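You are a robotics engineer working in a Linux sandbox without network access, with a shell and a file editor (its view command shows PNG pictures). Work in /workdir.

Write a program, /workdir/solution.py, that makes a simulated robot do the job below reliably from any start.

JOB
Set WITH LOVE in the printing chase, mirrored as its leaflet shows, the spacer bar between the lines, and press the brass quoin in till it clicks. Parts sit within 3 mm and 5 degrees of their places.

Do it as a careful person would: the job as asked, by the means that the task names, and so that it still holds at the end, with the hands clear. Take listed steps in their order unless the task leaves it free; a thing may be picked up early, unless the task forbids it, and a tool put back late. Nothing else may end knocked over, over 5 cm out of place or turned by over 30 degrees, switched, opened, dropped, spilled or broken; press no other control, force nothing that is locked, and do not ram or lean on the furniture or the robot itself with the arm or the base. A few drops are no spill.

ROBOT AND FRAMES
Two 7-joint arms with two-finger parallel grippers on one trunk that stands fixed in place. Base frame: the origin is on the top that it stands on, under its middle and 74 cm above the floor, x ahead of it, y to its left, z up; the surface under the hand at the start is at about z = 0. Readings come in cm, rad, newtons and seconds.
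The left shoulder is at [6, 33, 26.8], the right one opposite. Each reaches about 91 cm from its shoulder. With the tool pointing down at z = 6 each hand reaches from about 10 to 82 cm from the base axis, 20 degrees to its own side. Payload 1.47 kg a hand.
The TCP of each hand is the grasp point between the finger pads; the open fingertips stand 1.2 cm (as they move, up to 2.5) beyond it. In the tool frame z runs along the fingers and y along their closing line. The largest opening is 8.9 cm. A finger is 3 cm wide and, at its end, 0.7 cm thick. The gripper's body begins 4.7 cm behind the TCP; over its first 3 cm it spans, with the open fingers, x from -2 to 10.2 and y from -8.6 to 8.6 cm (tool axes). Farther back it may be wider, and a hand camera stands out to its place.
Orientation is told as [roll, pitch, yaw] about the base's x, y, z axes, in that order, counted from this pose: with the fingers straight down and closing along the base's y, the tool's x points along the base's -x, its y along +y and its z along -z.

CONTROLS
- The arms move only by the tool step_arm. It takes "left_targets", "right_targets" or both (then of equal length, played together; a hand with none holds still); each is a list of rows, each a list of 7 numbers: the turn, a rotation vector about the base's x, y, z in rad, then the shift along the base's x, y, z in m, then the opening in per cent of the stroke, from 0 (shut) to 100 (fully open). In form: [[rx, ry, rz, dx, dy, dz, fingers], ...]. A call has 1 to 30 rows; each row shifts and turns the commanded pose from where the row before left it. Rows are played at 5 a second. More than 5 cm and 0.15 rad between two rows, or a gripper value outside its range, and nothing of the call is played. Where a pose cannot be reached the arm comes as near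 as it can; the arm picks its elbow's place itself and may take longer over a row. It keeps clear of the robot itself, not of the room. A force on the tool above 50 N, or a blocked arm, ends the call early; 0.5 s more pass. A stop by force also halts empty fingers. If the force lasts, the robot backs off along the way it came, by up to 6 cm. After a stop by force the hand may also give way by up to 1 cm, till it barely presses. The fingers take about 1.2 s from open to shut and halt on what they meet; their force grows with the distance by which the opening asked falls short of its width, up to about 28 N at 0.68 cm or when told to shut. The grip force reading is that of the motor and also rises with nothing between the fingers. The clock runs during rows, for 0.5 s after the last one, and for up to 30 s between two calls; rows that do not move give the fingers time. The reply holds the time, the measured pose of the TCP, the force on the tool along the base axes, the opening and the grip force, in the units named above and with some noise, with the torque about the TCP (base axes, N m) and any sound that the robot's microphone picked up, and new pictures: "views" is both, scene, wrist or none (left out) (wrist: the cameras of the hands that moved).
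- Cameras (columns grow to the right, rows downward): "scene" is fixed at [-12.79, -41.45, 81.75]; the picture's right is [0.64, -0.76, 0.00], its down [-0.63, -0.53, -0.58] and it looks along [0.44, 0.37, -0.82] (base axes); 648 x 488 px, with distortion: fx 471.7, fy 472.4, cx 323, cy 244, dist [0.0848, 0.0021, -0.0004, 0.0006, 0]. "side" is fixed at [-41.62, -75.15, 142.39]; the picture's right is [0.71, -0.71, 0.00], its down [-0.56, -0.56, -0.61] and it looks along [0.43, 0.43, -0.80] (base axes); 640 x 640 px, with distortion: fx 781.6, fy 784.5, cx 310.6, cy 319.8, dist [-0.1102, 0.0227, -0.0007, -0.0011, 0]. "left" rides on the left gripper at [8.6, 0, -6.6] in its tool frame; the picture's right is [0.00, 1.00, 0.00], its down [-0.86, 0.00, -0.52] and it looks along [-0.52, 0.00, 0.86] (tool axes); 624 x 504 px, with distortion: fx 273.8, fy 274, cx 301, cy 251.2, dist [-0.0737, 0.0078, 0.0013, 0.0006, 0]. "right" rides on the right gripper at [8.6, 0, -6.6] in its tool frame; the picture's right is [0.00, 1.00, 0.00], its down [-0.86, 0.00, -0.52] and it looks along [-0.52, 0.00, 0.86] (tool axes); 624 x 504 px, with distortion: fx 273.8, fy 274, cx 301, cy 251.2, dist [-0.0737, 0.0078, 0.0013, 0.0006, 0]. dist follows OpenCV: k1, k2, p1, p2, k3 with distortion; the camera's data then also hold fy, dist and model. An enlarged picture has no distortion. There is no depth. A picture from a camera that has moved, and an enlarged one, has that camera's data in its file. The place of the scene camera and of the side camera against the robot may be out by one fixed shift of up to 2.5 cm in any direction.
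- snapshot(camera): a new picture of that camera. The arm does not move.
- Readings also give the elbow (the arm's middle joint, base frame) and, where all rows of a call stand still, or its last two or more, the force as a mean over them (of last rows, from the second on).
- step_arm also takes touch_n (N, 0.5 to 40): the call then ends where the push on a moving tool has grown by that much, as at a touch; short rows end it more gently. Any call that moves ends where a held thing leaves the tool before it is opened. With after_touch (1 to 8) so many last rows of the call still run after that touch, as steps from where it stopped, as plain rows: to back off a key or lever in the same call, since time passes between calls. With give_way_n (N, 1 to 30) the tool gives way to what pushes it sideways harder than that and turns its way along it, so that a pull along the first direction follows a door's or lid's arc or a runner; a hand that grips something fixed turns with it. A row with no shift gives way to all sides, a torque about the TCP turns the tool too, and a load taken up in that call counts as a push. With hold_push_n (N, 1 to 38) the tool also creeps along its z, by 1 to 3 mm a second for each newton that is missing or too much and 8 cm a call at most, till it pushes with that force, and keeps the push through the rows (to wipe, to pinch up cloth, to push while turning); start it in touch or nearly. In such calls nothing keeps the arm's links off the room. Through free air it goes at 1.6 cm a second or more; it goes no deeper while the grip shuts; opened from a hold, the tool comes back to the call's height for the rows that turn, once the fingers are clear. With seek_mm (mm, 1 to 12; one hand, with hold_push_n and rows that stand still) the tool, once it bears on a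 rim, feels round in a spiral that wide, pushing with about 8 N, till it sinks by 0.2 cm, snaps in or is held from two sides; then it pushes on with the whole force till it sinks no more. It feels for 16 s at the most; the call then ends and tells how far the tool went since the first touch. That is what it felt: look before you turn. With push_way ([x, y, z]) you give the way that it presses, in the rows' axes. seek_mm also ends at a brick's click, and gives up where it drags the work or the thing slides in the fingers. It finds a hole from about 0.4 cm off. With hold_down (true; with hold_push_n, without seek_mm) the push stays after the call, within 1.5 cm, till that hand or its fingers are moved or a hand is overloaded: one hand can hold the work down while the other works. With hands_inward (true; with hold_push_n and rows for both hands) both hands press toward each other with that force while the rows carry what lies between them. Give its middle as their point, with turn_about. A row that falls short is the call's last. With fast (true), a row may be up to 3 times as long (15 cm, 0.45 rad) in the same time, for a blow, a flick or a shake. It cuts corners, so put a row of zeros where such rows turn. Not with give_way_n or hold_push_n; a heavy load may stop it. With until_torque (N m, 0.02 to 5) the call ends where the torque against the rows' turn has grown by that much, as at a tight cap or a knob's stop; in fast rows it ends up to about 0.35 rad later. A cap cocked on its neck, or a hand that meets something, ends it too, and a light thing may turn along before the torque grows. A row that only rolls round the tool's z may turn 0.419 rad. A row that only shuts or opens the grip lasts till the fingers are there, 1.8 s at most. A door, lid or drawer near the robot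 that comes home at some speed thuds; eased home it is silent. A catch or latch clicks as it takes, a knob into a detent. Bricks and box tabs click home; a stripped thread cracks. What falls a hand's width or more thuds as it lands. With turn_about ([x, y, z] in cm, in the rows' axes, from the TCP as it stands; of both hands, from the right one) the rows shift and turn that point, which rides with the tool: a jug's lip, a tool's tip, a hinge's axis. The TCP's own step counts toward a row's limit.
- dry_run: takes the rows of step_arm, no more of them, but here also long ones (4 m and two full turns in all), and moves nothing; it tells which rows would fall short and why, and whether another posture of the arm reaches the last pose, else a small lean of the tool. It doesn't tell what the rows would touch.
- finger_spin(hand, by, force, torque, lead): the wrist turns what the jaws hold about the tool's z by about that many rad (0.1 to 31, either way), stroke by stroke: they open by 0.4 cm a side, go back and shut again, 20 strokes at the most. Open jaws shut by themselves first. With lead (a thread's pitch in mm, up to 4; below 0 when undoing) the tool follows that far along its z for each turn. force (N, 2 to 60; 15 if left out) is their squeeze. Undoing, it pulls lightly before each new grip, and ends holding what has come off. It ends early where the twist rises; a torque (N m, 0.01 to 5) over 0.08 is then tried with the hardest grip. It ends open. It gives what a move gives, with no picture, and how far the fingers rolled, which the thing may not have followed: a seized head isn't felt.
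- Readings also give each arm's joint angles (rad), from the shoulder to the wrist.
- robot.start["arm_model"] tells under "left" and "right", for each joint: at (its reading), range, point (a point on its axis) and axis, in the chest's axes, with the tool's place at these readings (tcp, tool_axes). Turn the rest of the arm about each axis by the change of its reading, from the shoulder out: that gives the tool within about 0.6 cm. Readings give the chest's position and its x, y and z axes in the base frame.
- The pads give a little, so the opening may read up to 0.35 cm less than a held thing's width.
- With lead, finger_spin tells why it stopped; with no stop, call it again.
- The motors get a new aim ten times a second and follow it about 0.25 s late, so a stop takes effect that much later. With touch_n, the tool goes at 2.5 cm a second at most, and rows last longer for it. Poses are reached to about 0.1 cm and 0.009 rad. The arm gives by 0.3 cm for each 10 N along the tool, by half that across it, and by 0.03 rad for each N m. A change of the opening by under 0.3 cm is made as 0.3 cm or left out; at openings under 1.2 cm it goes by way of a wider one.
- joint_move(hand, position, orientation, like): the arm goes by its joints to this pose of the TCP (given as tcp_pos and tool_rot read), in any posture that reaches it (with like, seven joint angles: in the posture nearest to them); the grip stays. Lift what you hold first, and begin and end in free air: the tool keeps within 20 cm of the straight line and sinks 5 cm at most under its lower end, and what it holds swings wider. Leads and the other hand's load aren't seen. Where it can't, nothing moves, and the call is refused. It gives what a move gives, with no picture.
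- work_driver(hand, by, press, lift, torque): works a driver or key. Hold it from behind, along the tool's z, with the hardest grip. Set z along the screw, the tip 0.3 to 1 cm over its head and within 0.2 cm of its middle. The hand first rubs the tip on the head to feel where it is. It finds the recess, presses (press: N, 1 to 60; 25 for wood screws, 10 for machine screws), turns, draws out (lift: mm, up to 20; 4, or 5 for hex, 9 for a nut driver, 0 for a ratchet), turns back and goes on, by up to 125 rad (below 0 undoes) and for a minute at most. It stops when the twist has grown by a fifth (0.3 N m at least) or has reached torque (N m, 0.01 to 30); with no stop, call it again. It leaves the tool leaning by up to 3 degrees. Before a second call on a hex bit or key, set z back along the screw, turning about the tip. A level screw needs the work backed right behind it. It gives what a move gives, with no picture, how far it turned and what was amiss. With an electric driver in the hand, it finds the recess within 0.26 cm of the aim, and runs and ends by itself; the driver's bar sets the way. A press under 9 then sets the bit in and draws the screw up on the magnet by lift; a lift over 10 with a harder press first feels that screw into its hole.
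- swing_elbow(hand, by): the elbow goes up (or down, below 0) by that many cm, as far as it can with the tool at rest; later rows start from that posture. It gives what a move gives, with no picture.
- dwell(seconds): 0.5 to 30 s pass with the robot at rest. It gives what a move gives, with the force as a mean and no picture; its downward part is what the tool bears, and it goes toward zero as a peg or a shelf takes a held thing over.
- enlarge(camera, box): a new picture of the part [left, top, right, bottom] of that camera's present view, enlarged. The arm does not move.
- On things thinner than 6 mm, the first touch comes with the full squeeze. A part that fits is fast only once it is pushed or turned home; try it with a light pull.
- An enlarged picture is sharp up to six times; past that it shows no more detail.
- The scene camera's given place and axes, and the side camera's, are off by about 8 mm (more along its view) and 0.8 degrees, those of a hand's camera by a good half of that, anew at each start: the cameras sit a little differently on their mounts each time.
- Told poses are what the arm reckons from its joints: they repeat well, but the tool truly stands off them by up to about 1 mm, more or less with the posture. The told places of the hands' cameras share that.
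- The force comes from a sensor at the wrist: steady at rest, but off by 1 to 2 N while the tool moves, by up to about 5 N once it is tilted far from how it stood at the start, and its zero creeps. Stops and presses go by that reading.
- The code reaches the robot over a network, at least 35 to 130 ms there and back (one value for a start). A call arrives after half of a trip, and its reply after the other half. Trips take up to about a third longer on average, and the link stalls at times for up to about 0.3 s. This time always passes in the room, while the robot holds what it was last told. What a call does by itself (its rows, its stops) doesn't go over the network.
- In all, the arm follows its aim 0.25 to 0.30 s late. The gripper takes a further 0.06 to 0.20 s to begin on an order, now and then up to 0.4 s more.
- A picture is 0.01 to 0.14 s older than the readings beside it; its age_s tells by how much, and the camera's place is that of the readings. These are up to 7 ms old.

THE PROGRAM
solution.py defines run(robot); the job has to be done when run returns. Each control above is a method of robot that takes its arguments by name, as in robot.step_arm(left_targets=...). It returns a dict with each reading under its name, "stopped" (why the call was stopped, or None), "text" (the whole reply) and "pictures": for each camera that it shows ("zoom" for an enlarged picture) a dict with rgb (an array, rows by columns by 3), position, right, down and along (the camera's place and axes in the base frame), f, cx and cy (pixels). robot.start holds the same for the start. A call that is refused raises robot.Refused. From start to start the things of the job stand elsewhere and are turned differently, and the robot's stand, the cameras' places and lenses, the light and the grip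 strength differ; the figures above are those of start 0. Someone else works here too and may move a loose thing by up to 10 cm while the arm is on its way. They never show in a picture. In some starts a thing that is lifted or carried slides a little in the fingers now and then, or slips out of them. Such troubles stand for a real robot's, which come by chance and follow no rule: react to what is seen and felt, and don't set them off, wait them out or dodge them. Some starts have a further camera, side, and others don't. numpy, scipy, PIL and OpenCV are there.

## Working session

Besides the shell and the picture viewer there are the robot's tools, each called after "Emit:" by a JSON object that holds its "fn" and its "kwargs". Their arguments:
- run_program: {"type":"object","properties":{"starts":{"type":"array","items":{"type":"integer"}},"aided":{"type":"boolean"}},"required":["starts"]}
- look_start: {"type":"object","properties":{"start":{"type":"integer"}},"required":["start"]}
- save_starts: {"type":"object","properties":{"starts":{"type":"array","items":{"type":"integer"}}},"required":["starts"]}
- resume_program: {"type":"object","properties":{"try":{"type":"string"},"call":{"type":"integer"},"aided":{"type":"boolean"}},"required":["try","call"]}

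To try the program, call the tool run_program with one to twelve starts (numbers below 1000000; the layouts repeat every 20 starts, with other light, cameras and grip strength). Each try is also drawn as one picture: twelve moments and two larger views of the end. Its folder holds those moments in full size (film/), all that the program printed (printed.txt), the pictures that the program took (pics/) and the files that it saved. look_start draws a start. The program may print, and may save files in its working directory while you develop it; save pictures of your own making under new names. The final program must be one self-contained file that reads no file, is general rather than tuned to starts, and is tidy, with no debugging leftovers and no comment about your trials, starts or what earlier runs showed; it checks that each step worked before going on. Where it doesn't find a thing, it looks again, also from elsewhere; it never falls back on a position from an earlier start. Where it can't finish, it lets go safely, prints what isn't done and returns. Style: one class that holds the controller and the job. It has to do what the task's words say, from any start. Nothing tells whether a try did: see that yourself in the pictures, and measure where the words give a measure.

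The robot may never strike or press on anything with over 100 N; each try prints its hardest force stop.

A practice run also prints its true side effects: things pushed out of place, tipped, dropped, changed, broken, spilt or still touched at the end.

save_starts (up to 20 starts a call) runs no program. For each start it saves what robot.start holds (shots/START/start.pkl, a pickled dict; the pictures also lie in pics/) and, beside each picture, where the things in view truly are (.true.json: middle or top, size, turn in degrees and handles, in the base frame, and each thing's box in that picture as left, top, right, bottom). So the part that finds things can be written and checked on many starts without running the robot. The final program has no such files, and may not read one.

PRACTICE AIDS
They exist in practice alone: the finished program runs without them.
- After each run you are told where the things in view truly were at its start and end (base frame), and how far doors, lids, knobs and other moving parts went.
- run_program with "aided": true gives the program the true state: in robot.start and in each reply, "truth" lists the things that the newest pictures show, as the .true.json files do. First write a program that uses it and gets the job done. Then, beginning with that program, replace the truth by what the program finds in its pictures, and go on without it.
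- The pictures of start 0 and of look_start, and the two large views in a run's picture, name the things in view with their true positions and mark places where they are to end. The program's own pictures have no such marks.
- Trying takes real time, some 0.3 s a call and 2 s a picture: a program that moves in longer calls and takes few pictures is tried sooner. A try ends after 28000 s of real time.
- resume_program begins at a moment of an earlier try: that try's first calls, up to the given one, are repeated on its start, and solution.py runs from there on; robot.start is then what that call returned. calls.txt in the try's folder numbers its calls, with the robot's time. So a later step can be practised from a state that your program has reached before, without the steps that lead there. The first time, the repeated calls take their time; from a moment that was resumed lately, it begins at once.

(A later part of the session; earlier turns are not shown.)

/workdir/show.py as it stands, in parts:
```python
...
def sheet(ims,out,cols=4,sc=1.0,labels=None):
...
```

View /workdir/v/a.png

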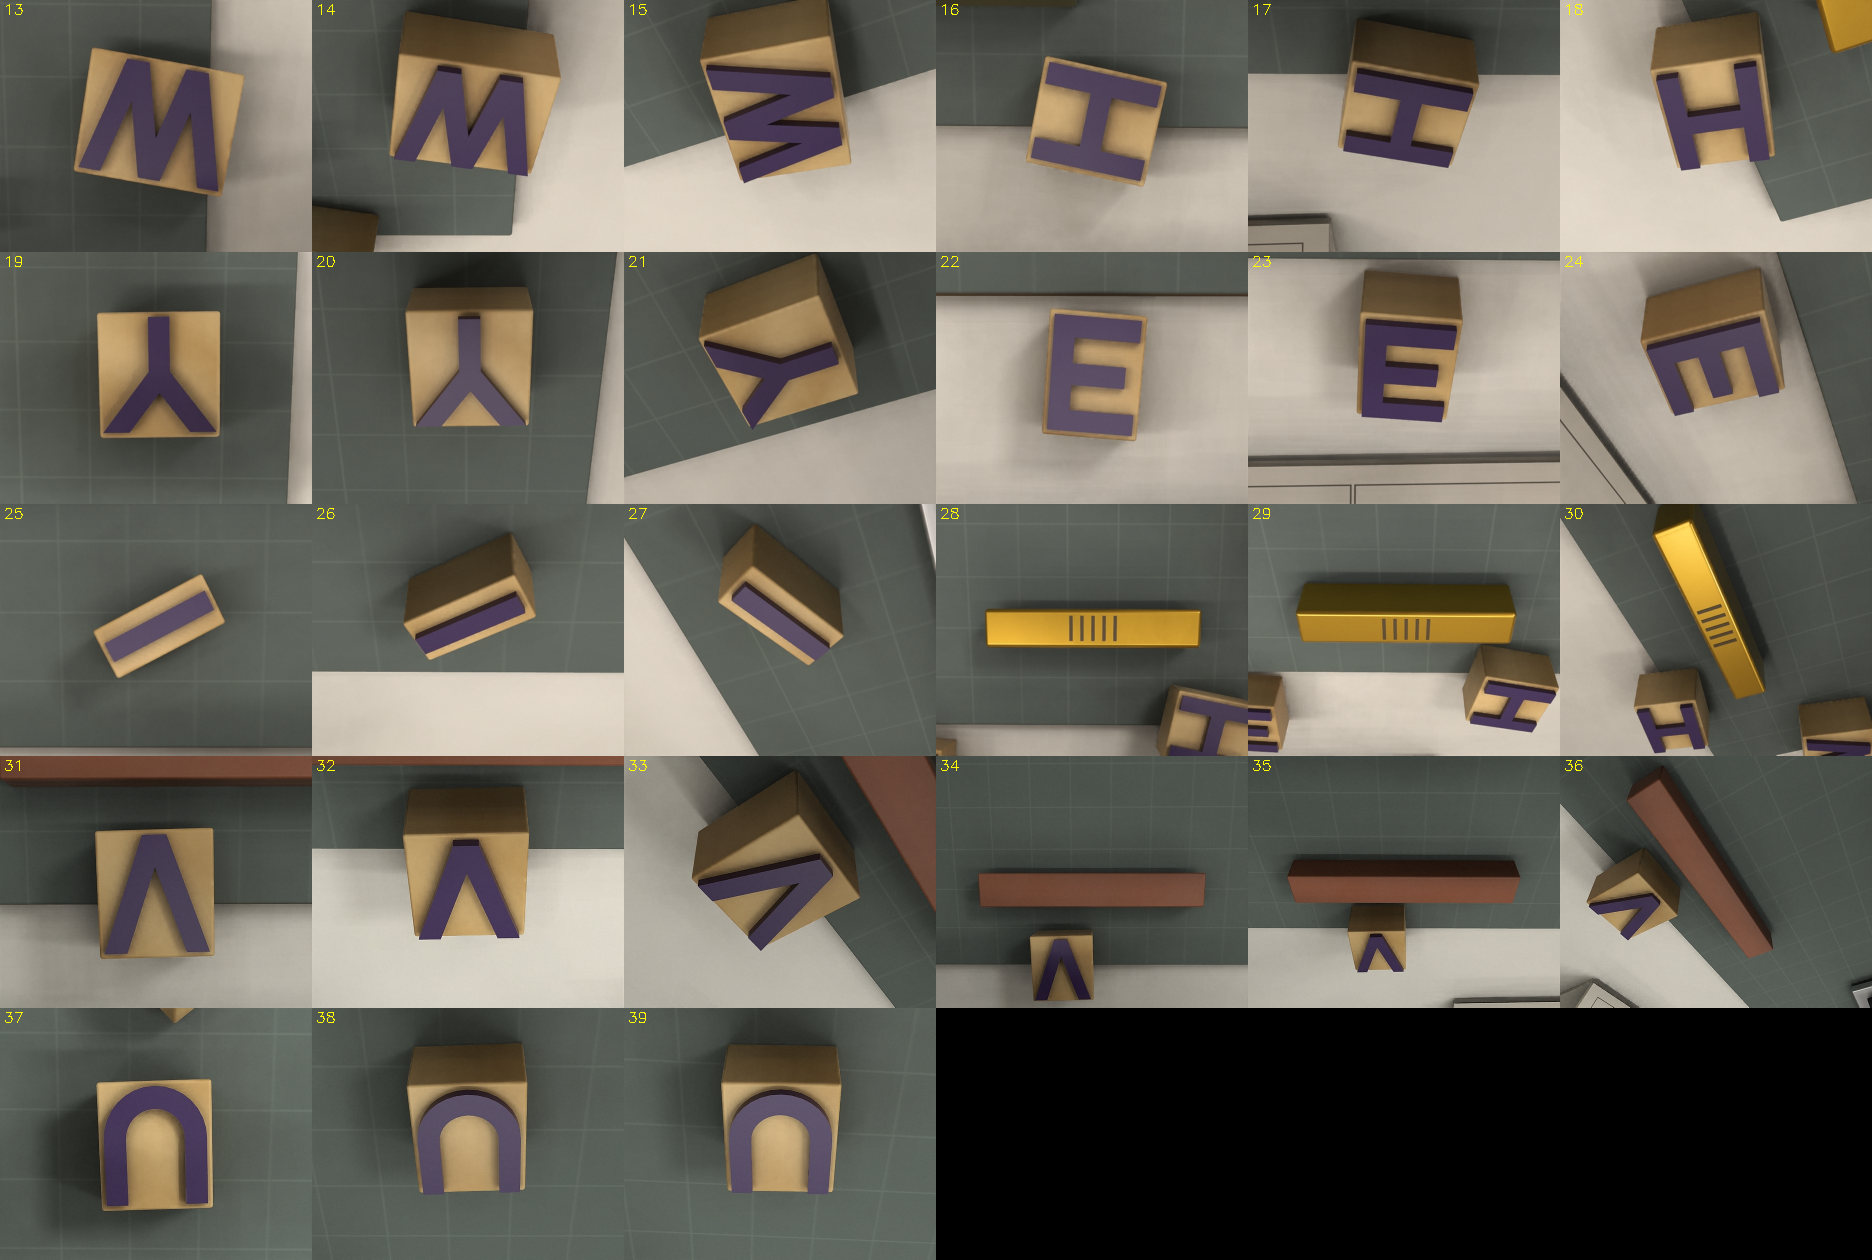

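View /workdir/v/b.png

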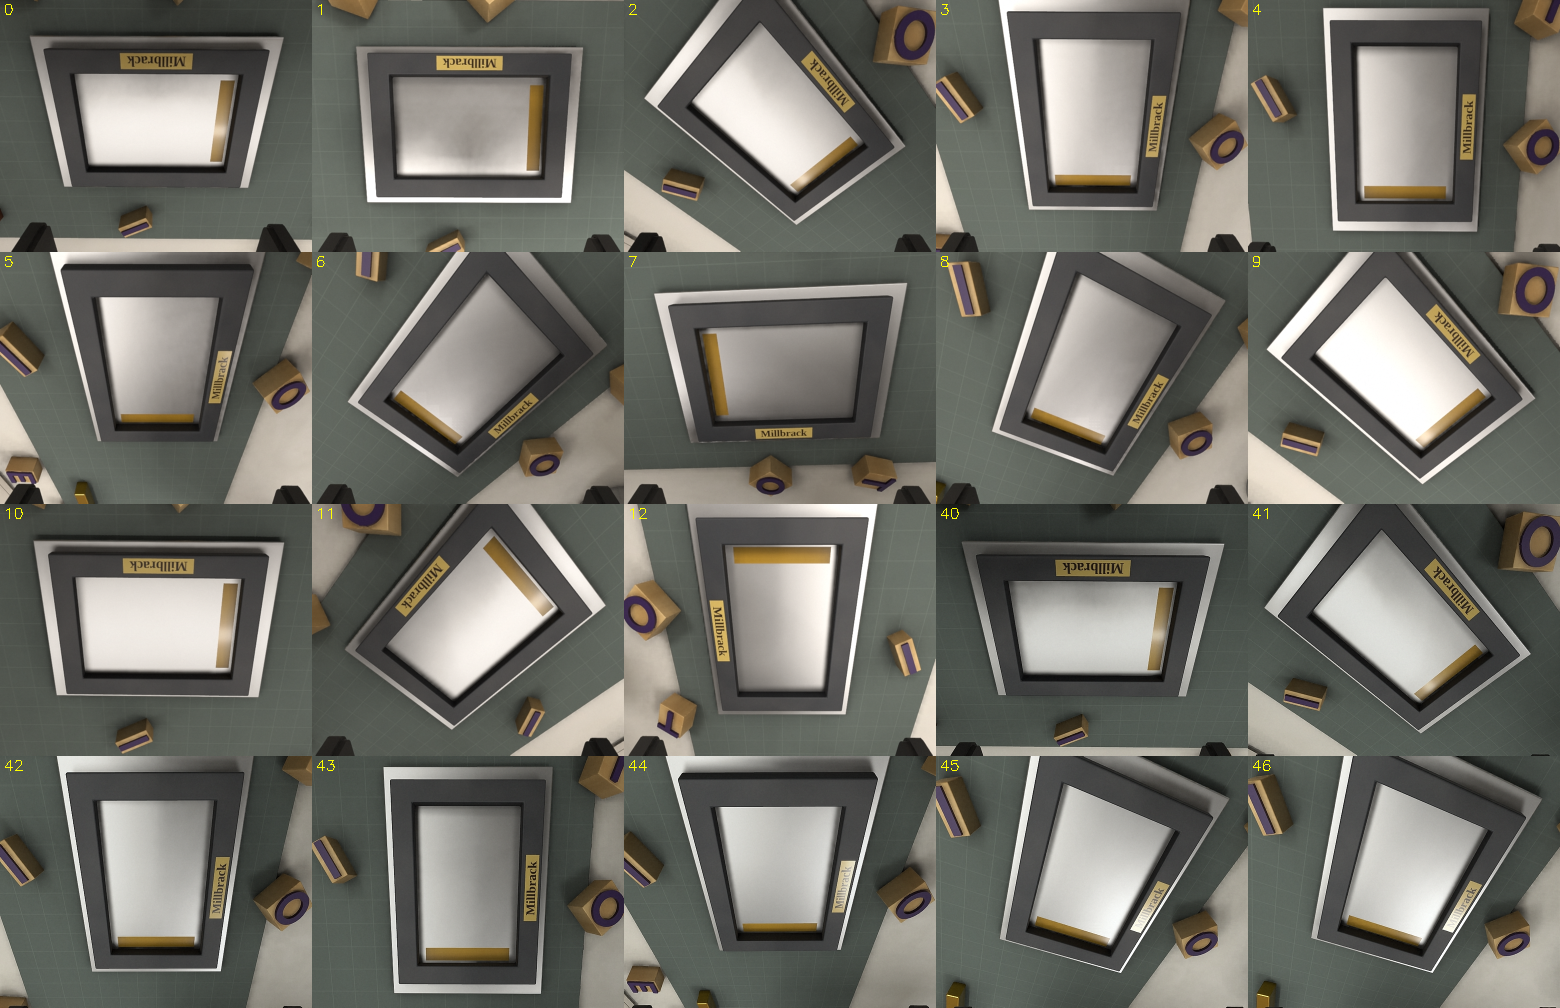

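```bash
cd /workdir; cat > geo.py <<'EOF'
import numpy as np, cv2
from scipy.spatial.transform import Rotation as Rot
from scipy.ndimage import map_coordinates, gaussian_filter1d
def cam(p,mount=np.zeros(6),err=np.zeros(6)):
    A=np.array([p['right'],p['down'],p['along']],float); u,_,vt=np.linalg.svd(A); A=u@vt
    c=np.array(p['position'])+A.T@mount[:3]+err[:3]
    A=Rot.from_rotvec(mount[3:]).as_matrix().T@A@Rot.from_rotvec(err[3:]).as_matrix().T
    return A,c
def proj(p,P,mount=np.zeros(6),err=np.zeros(6)):
    A,c=cam(p,mount,err); q=(P-c)@A.T
    return q[...,:2]/q[...,2:]*p['f']+[p['cx'],p['cy']]
def ortho(p,O,ex,ey,hw,hh,s,mount=np.zeros(6),err=np.zeros(6)):
    # picture right = ex, up = ey
    u=(np.arange(int(2*hw*s))+.5)/s-hw; v=hh-(np.arange(int(2*hh*s))+.5)/s
    P=np.array(O)+u[None,:,None]*np.array(ex)+v[:,None,None]*np.array(ey)
    m=proj(p,P,mount,err).astype(np.float32)
    return cv2.remap(p['rgb'],m[...,0],m[...,1],cv2.INTER_LINEAR)
EOF
python3 -c "
import pickle,show,cv2
from geo import *
L=pickle.load(open('runs/003_start0/data0.pkl','rb'))
ims=[]
for i,z in [(1,2.4),(1,1.2),(4,2.4),(4,1.2)]:
    im=ortho(L[i]['pic'],[25,-2,z],[0,-1,0],[1,0,0],10,7,45)
    for k in range(-10,11):
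        for j in range(-7,8): cv2.circle(im,(450+45*k,315+45*j),1,(255,0,0),-1)
    ims.append(im)
show.sheet(ims,'v/a.png',2)
"
```

```text
(no output)
```

View /workdir/v/a.png

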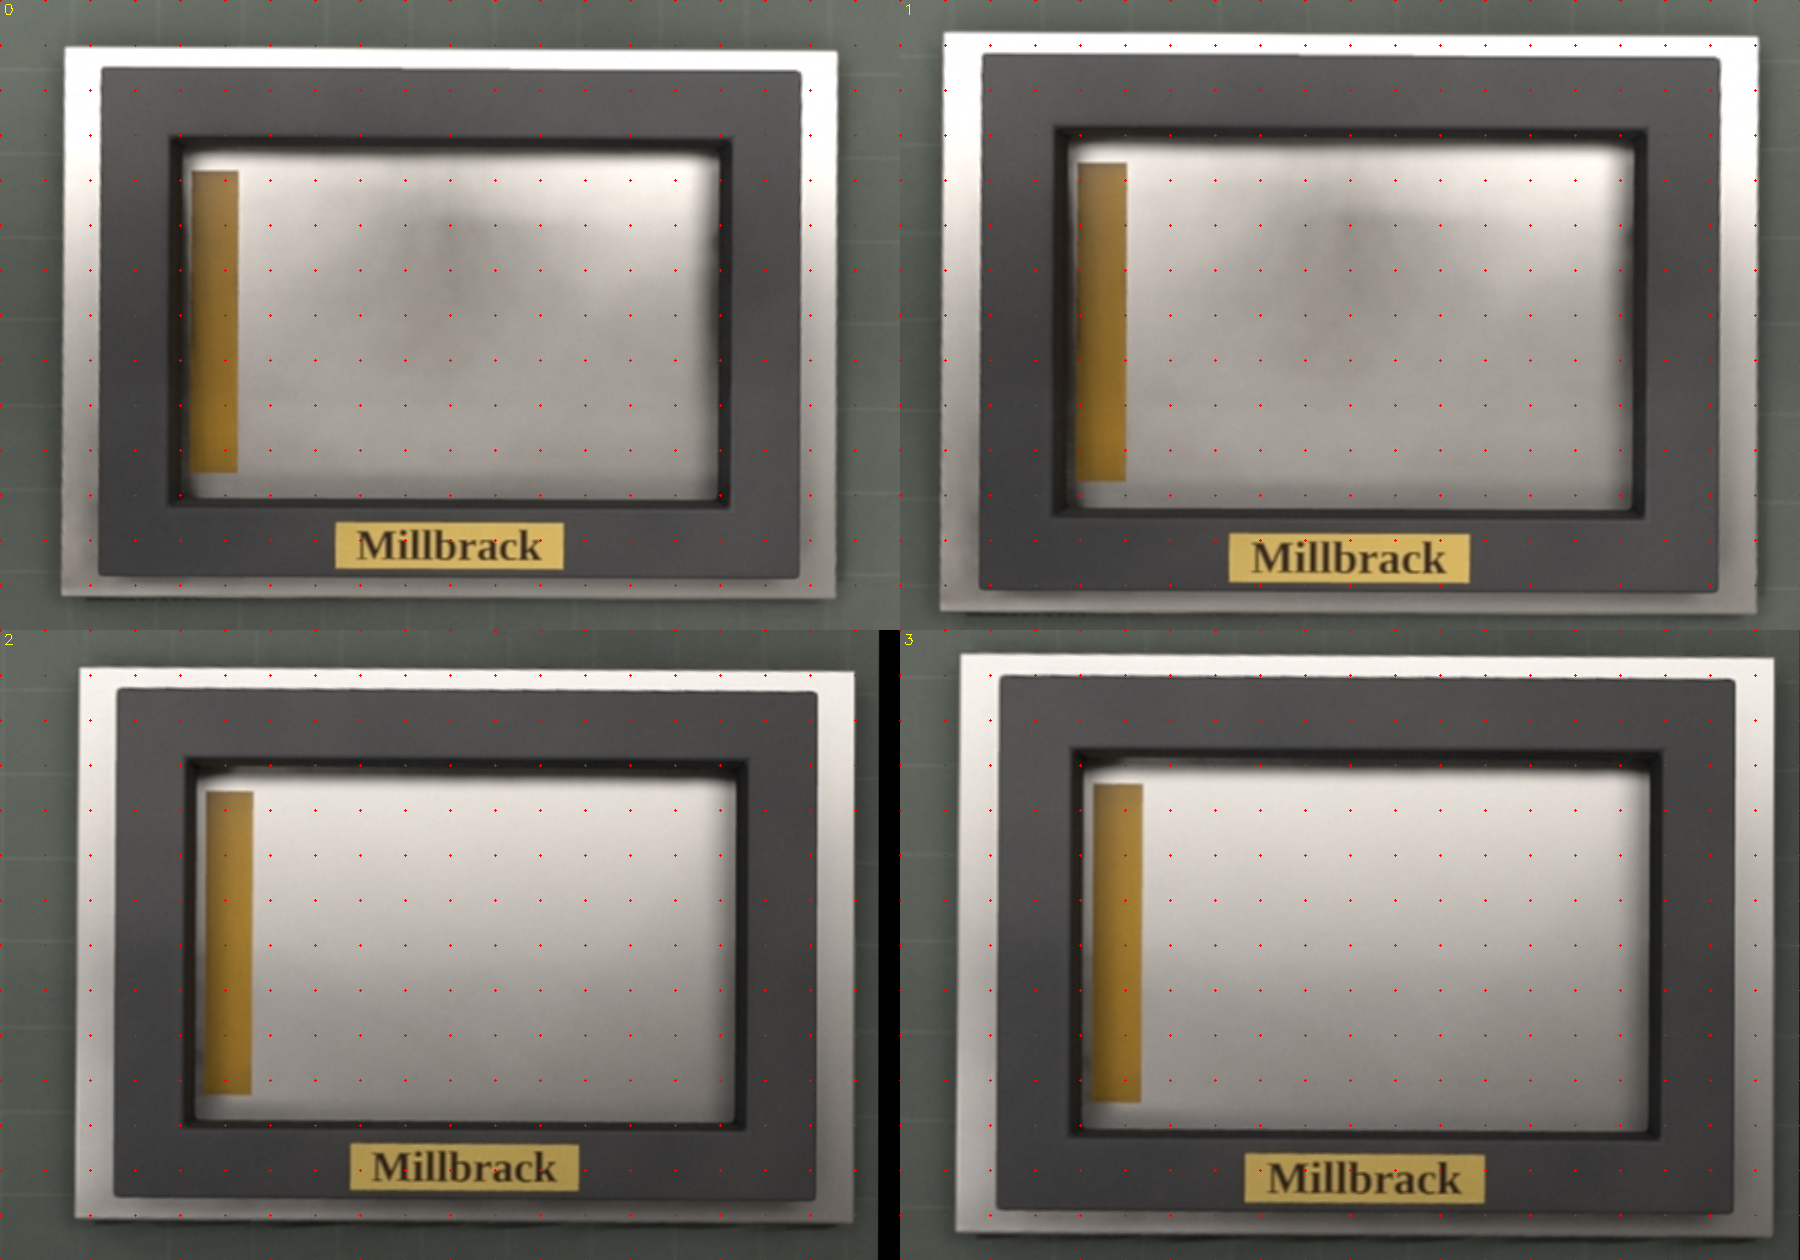

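```bash
cd /workdir; cat > fitchase.py <<'EOF'
import pickle,show,cv2,sys
from geo import *
from scipy.optimize import least_squares
L=pickle.load(open('runs/003_start0/data0.pkl','rb'))
hand=sys.argv[1]
V=[l['pic'] for l in L if l['tag']=='chase' and l['hand']==hand]
names='ix iy ox oy bx by zb nx ny0 ny1 sx0 sx1 sy zn zs'.split()
d0=np.array([6.2,4.1,7.75,5.6,9,6.4,1.2,2.5,-5.4,-4.37,-6.05,-4.95,3.5,2.4,1.2])
def segs(d):
    ix,iy,ox,oy,bx,by,zb,nx,ny0,ny1,sx0,sx1,sy,zn,zs=d
    S=[]
    def rect(x0,x1,y0,y1,z,tag):
        c=[(x0,y0),(x1,y0),(x1,y1),(x0,y1)]; n=[(0,-1),(1,0),(0,1),(-1,0)]
        for k in range(4): S.append((np.array([*c[k],z]),np.array([*c[(k+1)%4],z]),np.array([*n[k],0.]),tag))
    rect(-ix,ix,-iy,iy,2.4,'in'); rect(-ox,ox,-oy,oy,2.4,'out'); rect(-bx,bx,-by,by,zb,'bed'); rect(-nx,nx,ny0,ny1,zn,'name'); rect(sx0,sx1,-sy,sy,zs,'strip')
    return S
Rc=Rot.from_euler('z',-90,degrees=True).as_matrix(); C=np.array([25,-2,0.])
def unpack(x): return x[:6],x[6:6+len(d0)],x[6+len(d0):].reshape(-1,6)
x=np.r_[np.zeros(6),d0,np.zeros(6*len(V))]
def measure(x,rng):
    m,d,E=unpack(x); S=segs(d); obs=[]
    for vi,p in enumerate(V):
        g=p['rgb'].astype(float); g=np.log(g+15).mean(2) if 0 else g.mean(2)
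        A,c=cam(p,m,E[vi]); cl=(c-C)@Rc
        for si,(a,b,n,tag) in enumerate(S):
            facing=(cl-a)@n>0
            t=np.linspace(.08,.92,20); P=a+t[:,None]*(b-a)
            # sign of gradient along outward normal
            if tag=='in':
                sg=-1 if facing else 1
                if not facing and abs((cl-a)@n)<3: continue
            elif tag=='out':
                if facing: continue
                sg=1
            elif tag=='bed':
                if facing: continue
                sg=-1
            elif tag=='name': sg=-1
            else: sg=1
            if tag in('bed','strip'):
                Q=P+(cl-P)*((2.4-P[:,2])/(cl[2]-P[:,2]))[:,None]
                ok=((abs(Q[:,0])<d[0]-.25)&(abs(Q[:,1])<d[1]-.25)) if tag=='strip' else ((abs(Q[:,0])>d[2]+.25)|(abs(Q[:,1])>d[3]+.25))
            elif tag=='out':
                Q=P+(cl-P)*((1.2-P[:,2])/(cl[2]-P[:,2]))[:,None]; ok=(abs(Q[:,0])<d[4]-.2)&(abs(Q[:,1])<d[5]-.2)
            else: ok=np.ones(len(P),bool)
            uv=proj(p,P@Rc.T+C,m,E[vi]); un=proj(p,(P+.01*n)@Rc.T+C,m,E[vi])-uv
            tn=uv[-1]-uv[0]; tn/=np.linalg.norm(tn); nn=np.array([-tn[1],tn[0]]); nn*=np.sign(un[0]@nn)
            s=np.arange(-rng,rng+.01,.25)
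            prof=0
            for o in (-2,-1,0,1,2):
                q=uv[:,None]+s[None,:,None]*nn+o*tn; prof=prof+map_coordinates(g,[q[...,1],q[...,0]],order=1)/5
            gr=sg*gaussian_filter1d(prof,3,axis=1,order=1)*4; k=gr.argmax(1)
            ok&=(uv[:,0]>rng)&(uv[:,0]<623-rng)&(uv[:,1]>rng)&(uv[:,1]<502-rng)&(k>0)&(k<len(s)-1)&(gr.max(1)>2)
            for j in np.where(ok)[0]:
                y=gr[j,k[j]-1:k[j]+2]; off=s[k[j]]+.25*.5*(y[0]-y[2])/(y[0]-2*y[1]+y[2])
                obs.append((vi,si,t[j],*(uv[j]+off*nn),*nn,facing))
    return np.array(obs)
def res(x,obs,free):
    m,d,E=unpack(x); S=segs(d); A=np.array([s[0] for s in S]); B=np.array([s[1] for s in S]); r=np.zeros(len(obs))
    for vi,p in enumerate(V):
        k=obs[:,0]==vi; o=obs[k]; si=o[:,1].astype(int); P=A[si]+o[:,2:3]*(B[si]-A[si])
        r[k]=((proj(p,P@Rc.T+C,m,E[vi])-o[:,3:5])*o[:,5:7]).sum(1)
    return np.r_[r/.5,(E/[.02,.02,.02,.001,.001,.001]).ravel()*.5,(d-d0)/free]
for rng,free in [(20,.001),(10,.001),(5,.02),(3,1),(3,1)]:
    obs=measure(x,rng); s=least_squares(res,x,args=(obs,free),loss='soft_l1',x_scale='jac',max_nfev=15); x=s.x
    m,d,E=unpack(x); r=res(x,obs,free)[:len(obs)]*.5
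    print(len(obs),np.median(abs(r)),m.round(4))
print(dict(zip(names,d.round(3).tolist()))); np.set_printoptions(suppress=True); print(np.c_[E[:,:3].round(3),np.degrees(E[:,3:]).round(3)])
S=segs(d)
for tag in ['in','out','bed','name','strip']:
    for f in (0,1):
        k=np.array([S[int(o[1])][3]==tag and o[7]==f for o in obs])
        if k.any(): print(tag,f,k.sum(),np.median(r[k]).round(2),np.median(abs(r[k])).round(2))
pickle.dump((m,d,E),open(f'cal0_{hand}.pkl','wb'))
EOF
python3 fitchase.py left; python3 fitchase.py right
```

```text
4417 0.3916082854308742 [ 0.005   0.0174  0.0665 -0.001   0.0002 -0.002 ]
4291 0.15847801859810243 [ 0.1413  0.234   0.2066 -0.0007 -0.0037 -0.007 ]
4296 0.11707034266968586 [ 0.1078  0.1952  0.1687 -0.0022 -0.0032 -0.0061]
4308 0.11430072629061085 [ 0.0992  0.1697  0.2783 -0.0023 -0.003  -0.0059]
4309 0.11444226224819941 [ 0.0989  0.1698  0.2783 -0.0023 -0.003  -0.0059]
{'ix': 6.191, 'iy': 4.072, 'ox': 7.725, 'oy': 5.611, 'bx': 8.921, 'by': 6.33, 'zb': 1.326, 'nx': 2.503, 'ny0': -5.394, 'ny1': -4.379, 'sx0': -5.97, 'sx1': -4.891, 'sy': 3.48, 'zn': 2.449, 'zs': 1.367}
[[-0.058  0.008  0.064  0.065  0.096 -0.03 ]
 [-0.099  0.003  0.023 -0.003 -0.015 -0.027]
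 [-0.017  0.021 -0.002  0.072 -0.014  0.001]
 [-0.02   0.075 -0.028  0.02  -0.065  0.04 ]
 [-0.086  0.109 -0.027 -0.087 -0.166  0.016]
 [-0.03   0.103  0.053 -0.112 -0.137  0.026]
 [-0.005  0.124 -0.022  0.05   0.036  0.027]
 [-0.019  0.105 -0.011  0.169  0.075  0.021]
 [-0.004  0.094 -0.038  0.072 -0.027 -0.026]
 [-0.013 -0.021 -0.028  0.093  0.056  0.001]
 [-0.041  0.005  0.019  0.079  0.122 -0.002]
 [-0.14   0.05   0.01   0.001 -0.054 -0.006]
 [-0.177  0.093  0.038 -0.001 -0.149 -0.032]]
in 0 720 -0.17 0.25
in 1 239 0.65 0.65
out 0 766 0.12 0.21
bed 0 701 0.0 0.12
name 0 660 0.01 0.08
name 1 380 -0.02 0.05
strip 0 483 0.01 0.07
strip 1 360 0.01 0.07
2255 0.21850325684781002 [ 0.0126 -0.0527  0.4405  0.0007 -0.0006 -0.0012]
2197 0.1744435169844872 [ 1.630e-02 -6.000e-02  4.397e-01  4.000e-04 -7.000e-04 -1.400e-03]
2195 0.09316181315705804 [ 0.0962 -0.3362  0.5941 -0.0054 -0.0023 -0.0011]
2143 0.08589237992982235 [ 0.1026 -0.3293  0.4959 -0.0059 -0.0025 -0.0014]
2144 0.08559116477014483 [ 0.1024 -0.3292  0.4943 -0.0059 -0.0025 -0.0014]
{'ix': 6.257, 'iy': 4.121, 'ox': 7.805, 'oy': 5.671, 'bx': 8.998, 'by': 6.381, 'zb': 1.311, 'nx': 2.523, 'ny0': -5.447, 'ny1': -4.434, 'sx0': -6.038, 'sx1': -4.938, 'sy': 3.523, 'zn': 2.43, 'zs': 1.34}
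[[-0.013 -0.04   0.002  0.044 -0.178 -0.049]
 [-0.006 -0.014 -0.017  0.04  -0.188 -0.02 ]
 [ 0.008 -0.012 -0.001 -0.03  -0.025  0.027]
 [-0.056 -0.028 -0.001 -0.062 -0.124 -0.093]
 [ 0.001  0.031  0.034 -0.092 -0.029  0.058]
 [-0.019  0.018  0.01  -0.024  0.046  0.057]
 [-0.001  0.005  0.    -0.043  0.019  0.041]]
in 0 380 -0.12 0.16
in 1 120 0.26 0.36
out 0 337 0.09 0.19
bed 0 308 0.01 0.09
name 0 320 -0.02 0.04
name 1 240 -0.0 0.06
strip 0 259 -0.01 0.06
strip 1 180 -0.0 0.05
```

```bash
cd /workdir; cat > kin.py <<'EOF'
import numpy as np
from scipy.spatial.transform import Rotation as Rot
DOWN=np.diag([-1.,1,-1])
def rot(v):
    import cv2
    return cv2.Rodrigues(np.asarray(v,float))[0]
def fk(m,q):
    R=np.eye(3); t=np.array([0,0,26.8]); pts=[];axs=[]
    for a,p,d in zip(np.array(m['axis']),np.array(m['point']),np.array(q)-m['at']):
        pts.append(R@p+t); axs.append(R@a); r=rot(a/np.linalg.norm(a)*d); t=t+R@(p-r@p); R=R@r
    return R@np.array(m['tool_axes']).T, R@m['tcp']+t, np.array(pts), np.array(axs)
def ik(m,R,p,q0,pull=None):
    q=np.array(q0,float); lo,hi=np.array(m['range']).T
    for it in range(60):
        Rq,pq,pts,axs=fk(m,q)
        e=np.r_[(p-pq)/30,Rot.from_matrix(R@Rq.T).as_rotvec()]
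        J=np.vstack([np.cross(axs,pq-pts).T/30,axs.T]); Ji=J.T@np.linalg.inv(J@J.T+1e-4*np.eye(6))
        dq=Ji@e
        if pull is not None and it<45:
            g=np.zeros(7); g[2]=-q[2]; g[4]=-q[4]; dq+=(np.eye(7)-Ji@J)@g*.3
        q=np.clip(q+dq*min(1,.4/max(abs(dq).max(),1e-9)),lo+.02,hi-.02)
    return q,np.linalg.norm(e)
EOF
cat > solution.py <<'EOF'
import numpy as np, cv2, pickle, os, sys
sys.path.insert(0,'/workdir')
from kin import *
def run(robot):
    st={'r':robot.start}; log=[]; M=robot.start['arm_model']
    def pr(tag,hand,r):
        st['r']=r; print(tag,r['time_s'],r[hand+'_tcp_pos'],r[hand+'_tool_rot'],r[hand+'_joint angles'],r[hand+'_ft_force'],r[hand+'_opening'],r['stopped'])
    def move(hand,pos,rot=(0,0,0),op=100,views='none'):
        r=st['r']
        p0=np.array(r[hand+'_tcp_pos']); R0=Rot.from_euler('xyz',r[hand+'_tool_rot'])
        rv=(Rot.from_euler('xyz',rot)*R0.inv()).as_rotvec(); d=(np.array(pos)-p0)/100
        n=int(max(np.linalg.norm(d)/0.04,np.linalg.norm(rv)/0.13))+1
        rows=[[*(rv/n),*(d/n),op]]*n+[[0,0,0,0,0,0,op]]*2
        r=robot.step_arm(**{hand+'_targets':rows},views=views); pr(f'move {np.round(pos,2)}',hand,r); return r
    def jm(hand,pos,rot=(0,0,0)):
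        s=1 if hand=='left' else -1
        az=np.arctan2(pos[1]-33*s,pos[0]-6); j7=(s*(rot[2]-az))%(2*np.pi)-np.pi
        q,e=ik(M[hand],Rot.from_euler('xyz',rot).as_matrix()@DOWN,np.array(pos),[-s*az,0,0,2,0,1.1,j7],1)
        try: r=robot.joint_move(hand=hand,position=[float(x) for x in pos],orientation=[float(x) for x in rot],like=q.tolist())
        except robot.Refused as ex: print('refused',ex,q.round(2),e); return
        pr(f'jm {q.round(2)} {e:.3f}',hand,r)
    def zoom(hand,P,rad,tag):
        r=st['r']; R=Rot.from_euler('xyz',r[hand+'_tool_rot']).as_matrix()@np.diag([-1,1,-1])
        c=np.array(r[hand+'_tcp_pos'])+R@[8.6,0,-6.6]
        A=np.array([[0,1,0],[-.8556,0,-.5176],[-.5176,0,.8556]])@R.T
        q=A@(np.array(P)-c); u=301+274*q[0]/q[2]; v=251+274*q[1]/q[2]; h=274*rad/q[2]
        box=[int(max(0,u-h*1.24)),int(max(0,v-h)),int(min(624,u+h*1.24)),int(min(504,v+h))]
        z=robot.enlarge(camera=hand,box=box)
        log.append(dict(tag=tag,hand=hand,pic=z['pictures']['zoom'],box=box,r={k:v for k,v in r.items() if k!='pictures'}))
    def aim(hand,P,dist,yaw,pitch,op=100):
        R=Rot.from_euler('xyz',[0,pitch,yaw]).as_matrix()@np.diag([-1,1,-1])
        al=R@[-.35,0,.937]
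        tcp=np.array(P)-dist*al-R@[8.6,0,-6.6]
        return move(hand,tcp,(0,pitch,yaw),op)
    C=[30,3,2.4]
    move('right',[32,-35,25]); move('left',[32,8,25])
    jm('right',[32,-35,25],(0,0,-1.57)); jm('left',[30,3,20],(0,0,1.57))
    for k in range(8):
        pr('tiny','left',robot.step_arm(left_targets=[[0,0,0,.0003*(1 if k<4 else -1),0,0,100]]+[[0,0,0,0,0,0,100]]*2))
    for k in range(3): pr('zero','left',robot.step_arm(left_targets=[[0,0,0,0,0,0,100]]*2))
    for yaw,pitch,d in [(0,.35,22),(1.57,-.3,22),(1.57,.35,24),(3.1,.2,22),(4.4,0.2,22),(3.1,0,30),(1.57,0,30)]:
        if yaw==4.4: move('left',[30,3,20],(0,0,3.8))
        aim('left',C,d,yaw,pitch); zoom('left',C,10.5,'chase')
    for n,P in [('o',[22.5,20.6,2.9]),('h',[30.7,17,2.9]),('t',[20.3,-11.2,2.9])]:
        for yaw,pitch in [(1.57,.36),(1.57,-.3),(3.1,-.1)]:
            aim('left',P,16,yaw,pitch); zoom('left',P,2.9,n)
    move('left',[30,3,22],(0,-.3,0)); zoom('left',[56,-3,8],25,'leaflet')
    move('left',[30,-10,22],(0,-.3,0)); zoom('left',[56,-3,8],25,'leaflet')
    move('left',[30,25,25],(0,0,1.57))
    for n,P in [('l',[23.1,-28.9,2.9]),('v',[29.4,-29.1,2.9])]:
        for yaw,pitch in [(-1.57,.36),(-1.57,-.3),(-3.1,-.1)]:
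            aim('right',P,16,yaw,pitch); zoom('right',P,2.9,n)
    for yaw,pitch,d in [(-3.1,.2,22),(-1.57,-.3,22),(-1.57,.35,24),(0,.35,22)]:
        aim('right',C,d,yaw,pitch); zoom('right',C,10.5,'chase')
    move('right',[30,-22,14],(0,0,0.)); move('right',[30,-22,14],(0,-.5,1.0)); move('right',[30,-22,14],(0,-.7,1.4))
    for yaw,op in [(0,100),(0,50),(0,0),(1.57,50)]:
        move('left',[30,3,12],(0,0,yaw),op); pr('w','left',robot.step_arm(left_targets=[[0,0,0,0,0,0,op]]*3))
        zoom('right',[30,3,12],5,'finger'); zoom('right',[30,3,20],16,'hand')
    pickle.dump(log,open('data.pkl','wb')); print('.'*3000)
EOF
```

```text
(no output)
```

Emit:
{"fn": "run_program", "kwargs": {"starts": [10]}}

```text
start 10: the program ran to its end; ended at 137 s after 92 calls; force stops 0; side effects: none; picture: runs/004_start10/film.png
truly, at the start (base frame, cm): wooden w letter middle [42.8, 39.4, 1.2], turned -167.0 degrees; wooden i letter middle [43.4, -5.4, 1.8], turned 99.0 degrees; wooden t letter middle [20.3, -11.2, 1.8], turned -170.0 degrees; wooden h letter middle [30.7, 17.0, 1.8], turned -137.0 degrees; wooden l letter middle [23.1, -28.9, 1.8], turned -136.0 degrees; wooden o letter middle [22.5, 20.6, 1.8], turned -175.0 degrees; wooden v letter middle [29.4, -29.1, 1.8], turned -117.0 degrees; wooden e letter middle [41.4, 4.6, 1.8], turned -133.0 degrees; brown spacer bar middle [40.0, -19.0, 1.3], turned -90.0 degrees; brass spring quoin middle [40.0, 25.0, 1.6], turned 0.0 degrees; greeting leaflet middle [58.3, -3.2, 13.3], turned -87.0 degrees; wooden u letter middle [25.0, -19.3, 1.8], turned -88.0 degrees; iron printing chase middle [30.0, 3.0, 1.5], turned -90.0 degrees; type project board middle [32.0, 3.0, 0.3], turned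 -90.0 degrees; tea towel middle [39.5, -68.6, 1.6], its own corners [[37.0, -61.3, 0.1], [26.7, -70.9, 0.1], [51.2, -73.9, 0.4], [44.3, -57.0, 0.2]], 28% lying open
truly, at the end (base frame, cm): wooden w letter middle [42.8, 39.4, 1.2], turned -167.0 degrees; wooden i letter middle [43.4, -5.4, 1.8], turned 99.0 degrees; wooden t letter middle [20.3, -11.2, 1.8], turned -170.0 degrees; wooden h letter middle [30.7, 17.0, 1.8], turned -137.0 degrees; wooden l letter middle [23.1, -28.9, 1.8], turned -136.0 degrees; wooden o letter middle [22.5, 20.6, 1.8], turned -175.0 degrees; wooden v letter middle [29.4, -29.1, 1.8], turned -117.0 degrees; wooden e letter middle [41.4, 4.6, 1.8], turned -133.0 degrees; brown spacer bar middle [40.0, -19.0, 1.3], turned -90.0 degrees; brass spring quoin middle [40.0, 25.0, 1.6], turned 0.0 degrees; iron printing chase middle [30.0, 3.0, 1.5], turned -90.0 degrees; type project board middle [32.0, 3.0, 0.3], turned -90.0 degrees; wooden u letter middle [25.0, -19.3, 1.8], turned -88.0 degrees; greeting leaflet middle [58.3, -3.2, 13.3], turned -87.0 degrees; wooden y letter middle [25.0, 32.1, 1.8], turned -89.0 degrees
....................................................................................................................................................................................................................................................................................................................................................................................................................................................................................................................................................................................................................................................................................................................................................................................................................................................................................................................................................................................................................................................................................................................................................................................................................................................................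...............................................................................................................................................................................................................................................................................................................................................................................................................................................................................................................................................................................................................................................................................................................................................................................................................................................................................................................................................................................................................................................................................................................................................................................................................................................................................................................................
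```

```bash
cd /workdir; head -22 runs/004*/printed.txt | cut -c1-220; tail -14 runs/004*/printed.txt | cut -c1-200; python3 -c "
import pickle,show
L=pickle.load(open('runs/004_start10/data.pkl','rb'))
a=[(i,l) for i,l in enumerate(L) if l['tag'] in ('finger','hand','leaflet')]
show.sheet([l['pic']['rgb'][::-1,::-1] for i,l in a],'v/a.png',4,0.75,[i for i,l in a])
"
```

```text
move [ 32 -35  25] 1.9 [31.99, -35.07, 24.96] [0.0, 0.0, 0.0] [0.883, -1.049, -0.672, 2.571, -0.572, 1.518, -2.602] [-0.4, -0.3, -0.2] 8.87 None
move [32  8 25] 3.9 [32.01, 7.98, 25.01] [0.0, 0.0, 0.0] [0.536, -0.391, 0.204, 2.354, 0.084, 1.173, -2.45] [0.1, -0.1, 0.2] 8.87 None
jm [-0.08 -0.77 -0.    2.61  0.    1.3  -1.65] 0.000 5.8 [32.0, -34.96, 24.99] [0.0, -0.002, -1.57] [-0.063, -0.77, -0.009, 2.615, -0.009, 1.297, -1.641] [0.2, -0.3, 0.0] 8.87 None
jm [ 0.9  -0.25 -0.    2.39  0.    1.01 -0.68] 0.000 8.7 [29.98, 3.05, 19.96] [0.004, -0.003, 1.567] [0.864, -0.251, 0.03, 2.388, 0.009, 1.011, -0.686] [0.0, 0.0, 0.1] 8.87 None
tiny 9.9 [30.05, 2.99, 19.96] [0.004, -0.003, 1.565] [0.864, -0.248, 0.03, 2.384, 0.009, 1.009, -0.688] [0.0, 0.1, 0.1] 8.87 None
tiny 11.1 [30.05, 2.99, 19.96] [0.004, -0.003, 1.565] [0.864, -0.248, 0.03, 2.384, 0.009, 1.009, -0.688] [0.0, 0.0, 0.3] 8.87 None
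tiny 12.3 [30.05, 2.99, 19.96] [0.004, -0.003, 1.565] [0.864, -0.248, 0.03, 2.384, 0.009, 1.009, -0.688] [0.0, 0.0, 0.3] 8.87 None
tiny 13.5 [30.05, 2.99, 19.96] [0.004, -0.003, 1.565] [0.864, -0.248, 0.03, 2.384, 0.009, 1.009, -0.688] [0.0, 0.0, 0.3] 8.87 None
tiny 14.7 [30.05, 2.99, 19.96] [0.004, -0.003, 1.565] [0.864, -0.248, 0.03, 2.384, 0.009, 1.009, -0.688] [0.0, -0.1, 0.1] 8.87 None
tiny 15.9 [30.05, 2.99, 19.96] [0.004, -0.003, 1.565] [0.864, -0.248, 0.03, 2.384, 0.009, 1.009, -0.688] [-0.1, 0.0, 0.3] 8.87 None
tiny 17.1 [30.05, 2.99, 19.96] [0.004, -0.003, 1.565] [0.864, -0.248, 0.03, 2.384, 0.009, 1.009, -0.688] [0.2, 0.1, 0.2] 8.87 None
tiny 18.3 [30.05, 2.99, 19.96] [0.004, -0.003, 1.565] [0.864, -0.248, 0.03, 2.384, 0.009, 1.009, -0.688] [0.0, 0.1, 0.2] 8.87 None
zero 19.3 [30.05, 2.99, 19.96] [0.004, -0.003, 1.565] [0.864, -0.248, 0.03, 2.384, 0.009, 1.009, -0.688] [0.1, 0.0, 0.2] 8.87 None
zero 20.4 [30.05, 2.99, 19.96] [0.004, -0.003, 1.565] [0.864, -0.248, 0.03, 2.384, 0.009, 1.009, -0.688] [0.2, -0.1, 0.2] 8.87 None
zero 21.4 [30.05, 2.99, 19.96] [0.004, -0.003, 1.565] [0.864, -0.248, 0.03, 2.384, 0.009, 1.009, -0.688] [0.0, -0.1, 0.1] 8.87 None
move [35.65  3.   15.26] 25.0 [35.6, 3.0, 15.3] [-0.004, 0.358, 0.004] [0.84, 0.141, -0.168, 2.077, 0.262, 1.22, -2.595] [-0.4, -0.2, 0.1] 8.87 None
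move [30.   -0.28 16.05] 28.7 [30.06, -0.26, 16.12] [0.004, -0.305, 1.572] [1.028, 0.086, -0.002, 2.112, -0.162, 1.213, -0.464] [0.2, 0.2, 0.5] 8.87 None
move [30.    8.64 17.26] 31.0 [29.9, 8.64, 17.25] [-0.007, 0.349, 1.565] [1.023, -0.567, -0.368, 2.787, 0.113, 0.665, -0.97] [0.0, -0.2, -0.1] 8.87 None
move [26.34  3.15 15.96] 34.5 [26.38, 3.14, 15.91] [0.009, 0.201, 3.105] [0.538, -0.401, 0.513, 2.642, 0.045, 0.735, 0.958] [0.0, -0.1, 0.1] 8.87 None
move [30  3 20] 36.8 [29.92, 2.98, 19.97] [-0.004, 0.003, -2.484] [0.374, -0.288, 0.497, 2.386, 0.155, 1.019, 1.428] [-0.2, 0.1, -0.2] 8.87 None
move [28.87 -0.49 15.96] 38.8 [28.91, -0.43, 16.05] [-0.002, 0.192, -1.885] [0.298, -0.042, 0.738, 2.265, -0.133, 1.042, 2.365] [-0.2, 0.2, 0.0] 8.87 None
move [31.9   2.92 23.91] 42.1 [31.88, 2.84, 23.85] [0.004, 0.007, 3.101] [0.41, -0.278, 0.417, 2.274, 0.12, 1.119, 0.721] [-0.1, 0.1, 0.1] 8.87 None
move [30.   -2.64 17.26] 111.8 [29.93, -2.69, 17.23] [0.002, 0.349, -1.572] [0.703, -0.367, 0.115, 2.656, 0.471, 0.642, -1.103] [0.1, -0.1, -0.3] 8.87 None
move [35.65  3.   15.26] 115.4 [35.67, 3.04, 15.31] [0.0, 0.346, -0.002] [0.745, 0.258, 0.028, 1.922, 0.248, 1.223, -2.482] [-0.5, 0.1, -0.1] 8.87 None
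move [ 30 -22  14] 117.9 [29.98, -22.0, 13.99] [0.003, 0.0, 0.0] [0.559, -0.635, -0.138, 2.861, -0.099, 0.913, -2.634] [-0.4, 0.0, -0.2] 8.87 None
move [ 30 -22  14] 120.8 [30.02, -21.88, 13.97] [0.002, -0.484, 0.969] [1.134, -2.016, -1.306, 3.075, -1.379, 1.55, -3.06] [-0.2, 0.0, -0.4] 8.87 None
move [ 30 -22  14] 121.6 [30.1, -21.83, 14.07] [0.002, -0.482, 0.967] [1.148, -2.011, -1.295, 3.07, -1.375, 1.55, -3.049] [0.1, -0.3, -0.1] 8.87 None
move [30  3 12] 125.2 [30.0, 2.99, 12.01] [0.002, -0.002, -0.001] [2.679, 0.49, -1.803, 2.473, 0.625, 0.894, -2.719] [-0.1, 0.2, 0.0] 8.87 None
w 126.4 [30.01, 2.99, 12.02] [0.002, -0.004, -0.001] [2.679, 0.49, -1.803, 2.473, 0.625, 0.894, -2.719] [-0.2, 0.3, 0.0] 8.87 None
move [30  3 12] 127.8 [30.01, 3.02, 12.0] [-0.002, -0.002, 0.0] [2.681, 0.489, -1.806, 2.475, 0.627, 0.892, -2.723] [0.2, 0.3, -0.1] 4.45 None
w 129.0 [30.01, 3.01, 12.0] [-0.002, -0.002, 0.0] [2.681, 0.489, -1.806, 2.475, 0.627, 0.892, -2.723] [0.1, 0.3, -0.1] 4.45 None
move [30  3 12] 130.8 [30.01, 2.98, 12.0] [0.002, 0.005, 0.0] [2.672, 0.483, -1.799, 2.47, 0.621, 0.899, -2.719] [0.1, 0.0, -0.1] 0.0 None
w 132.1 [30.01, 2.98, 12.0] [0.002, 0.005, 0.0] [2.672, 0.483, -1.799, 2.47, 0.621, 0.899, -2.719] [0.1, 0.2, 0.1] 0.0 None
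move [30  3 12] 135.8 [30.03, 3.06, 12.0] [0.0, 0.0, 1.567] [2.55, 0.827, -1.747, 2.436, 0.934, 1.122, -1.379] [-0.1, 0.0, -0.3] 4.39 None
w 137.0 [30.02, 3.06, 11.99] [0.0, 0.0, 1.567] [2.55, 0.826, -1.745, 2.436, 0.934, 1.122, -1.379] [0.0, 0.2, -0.4] 4.39 None
........................................................................................................................................................................................................
```

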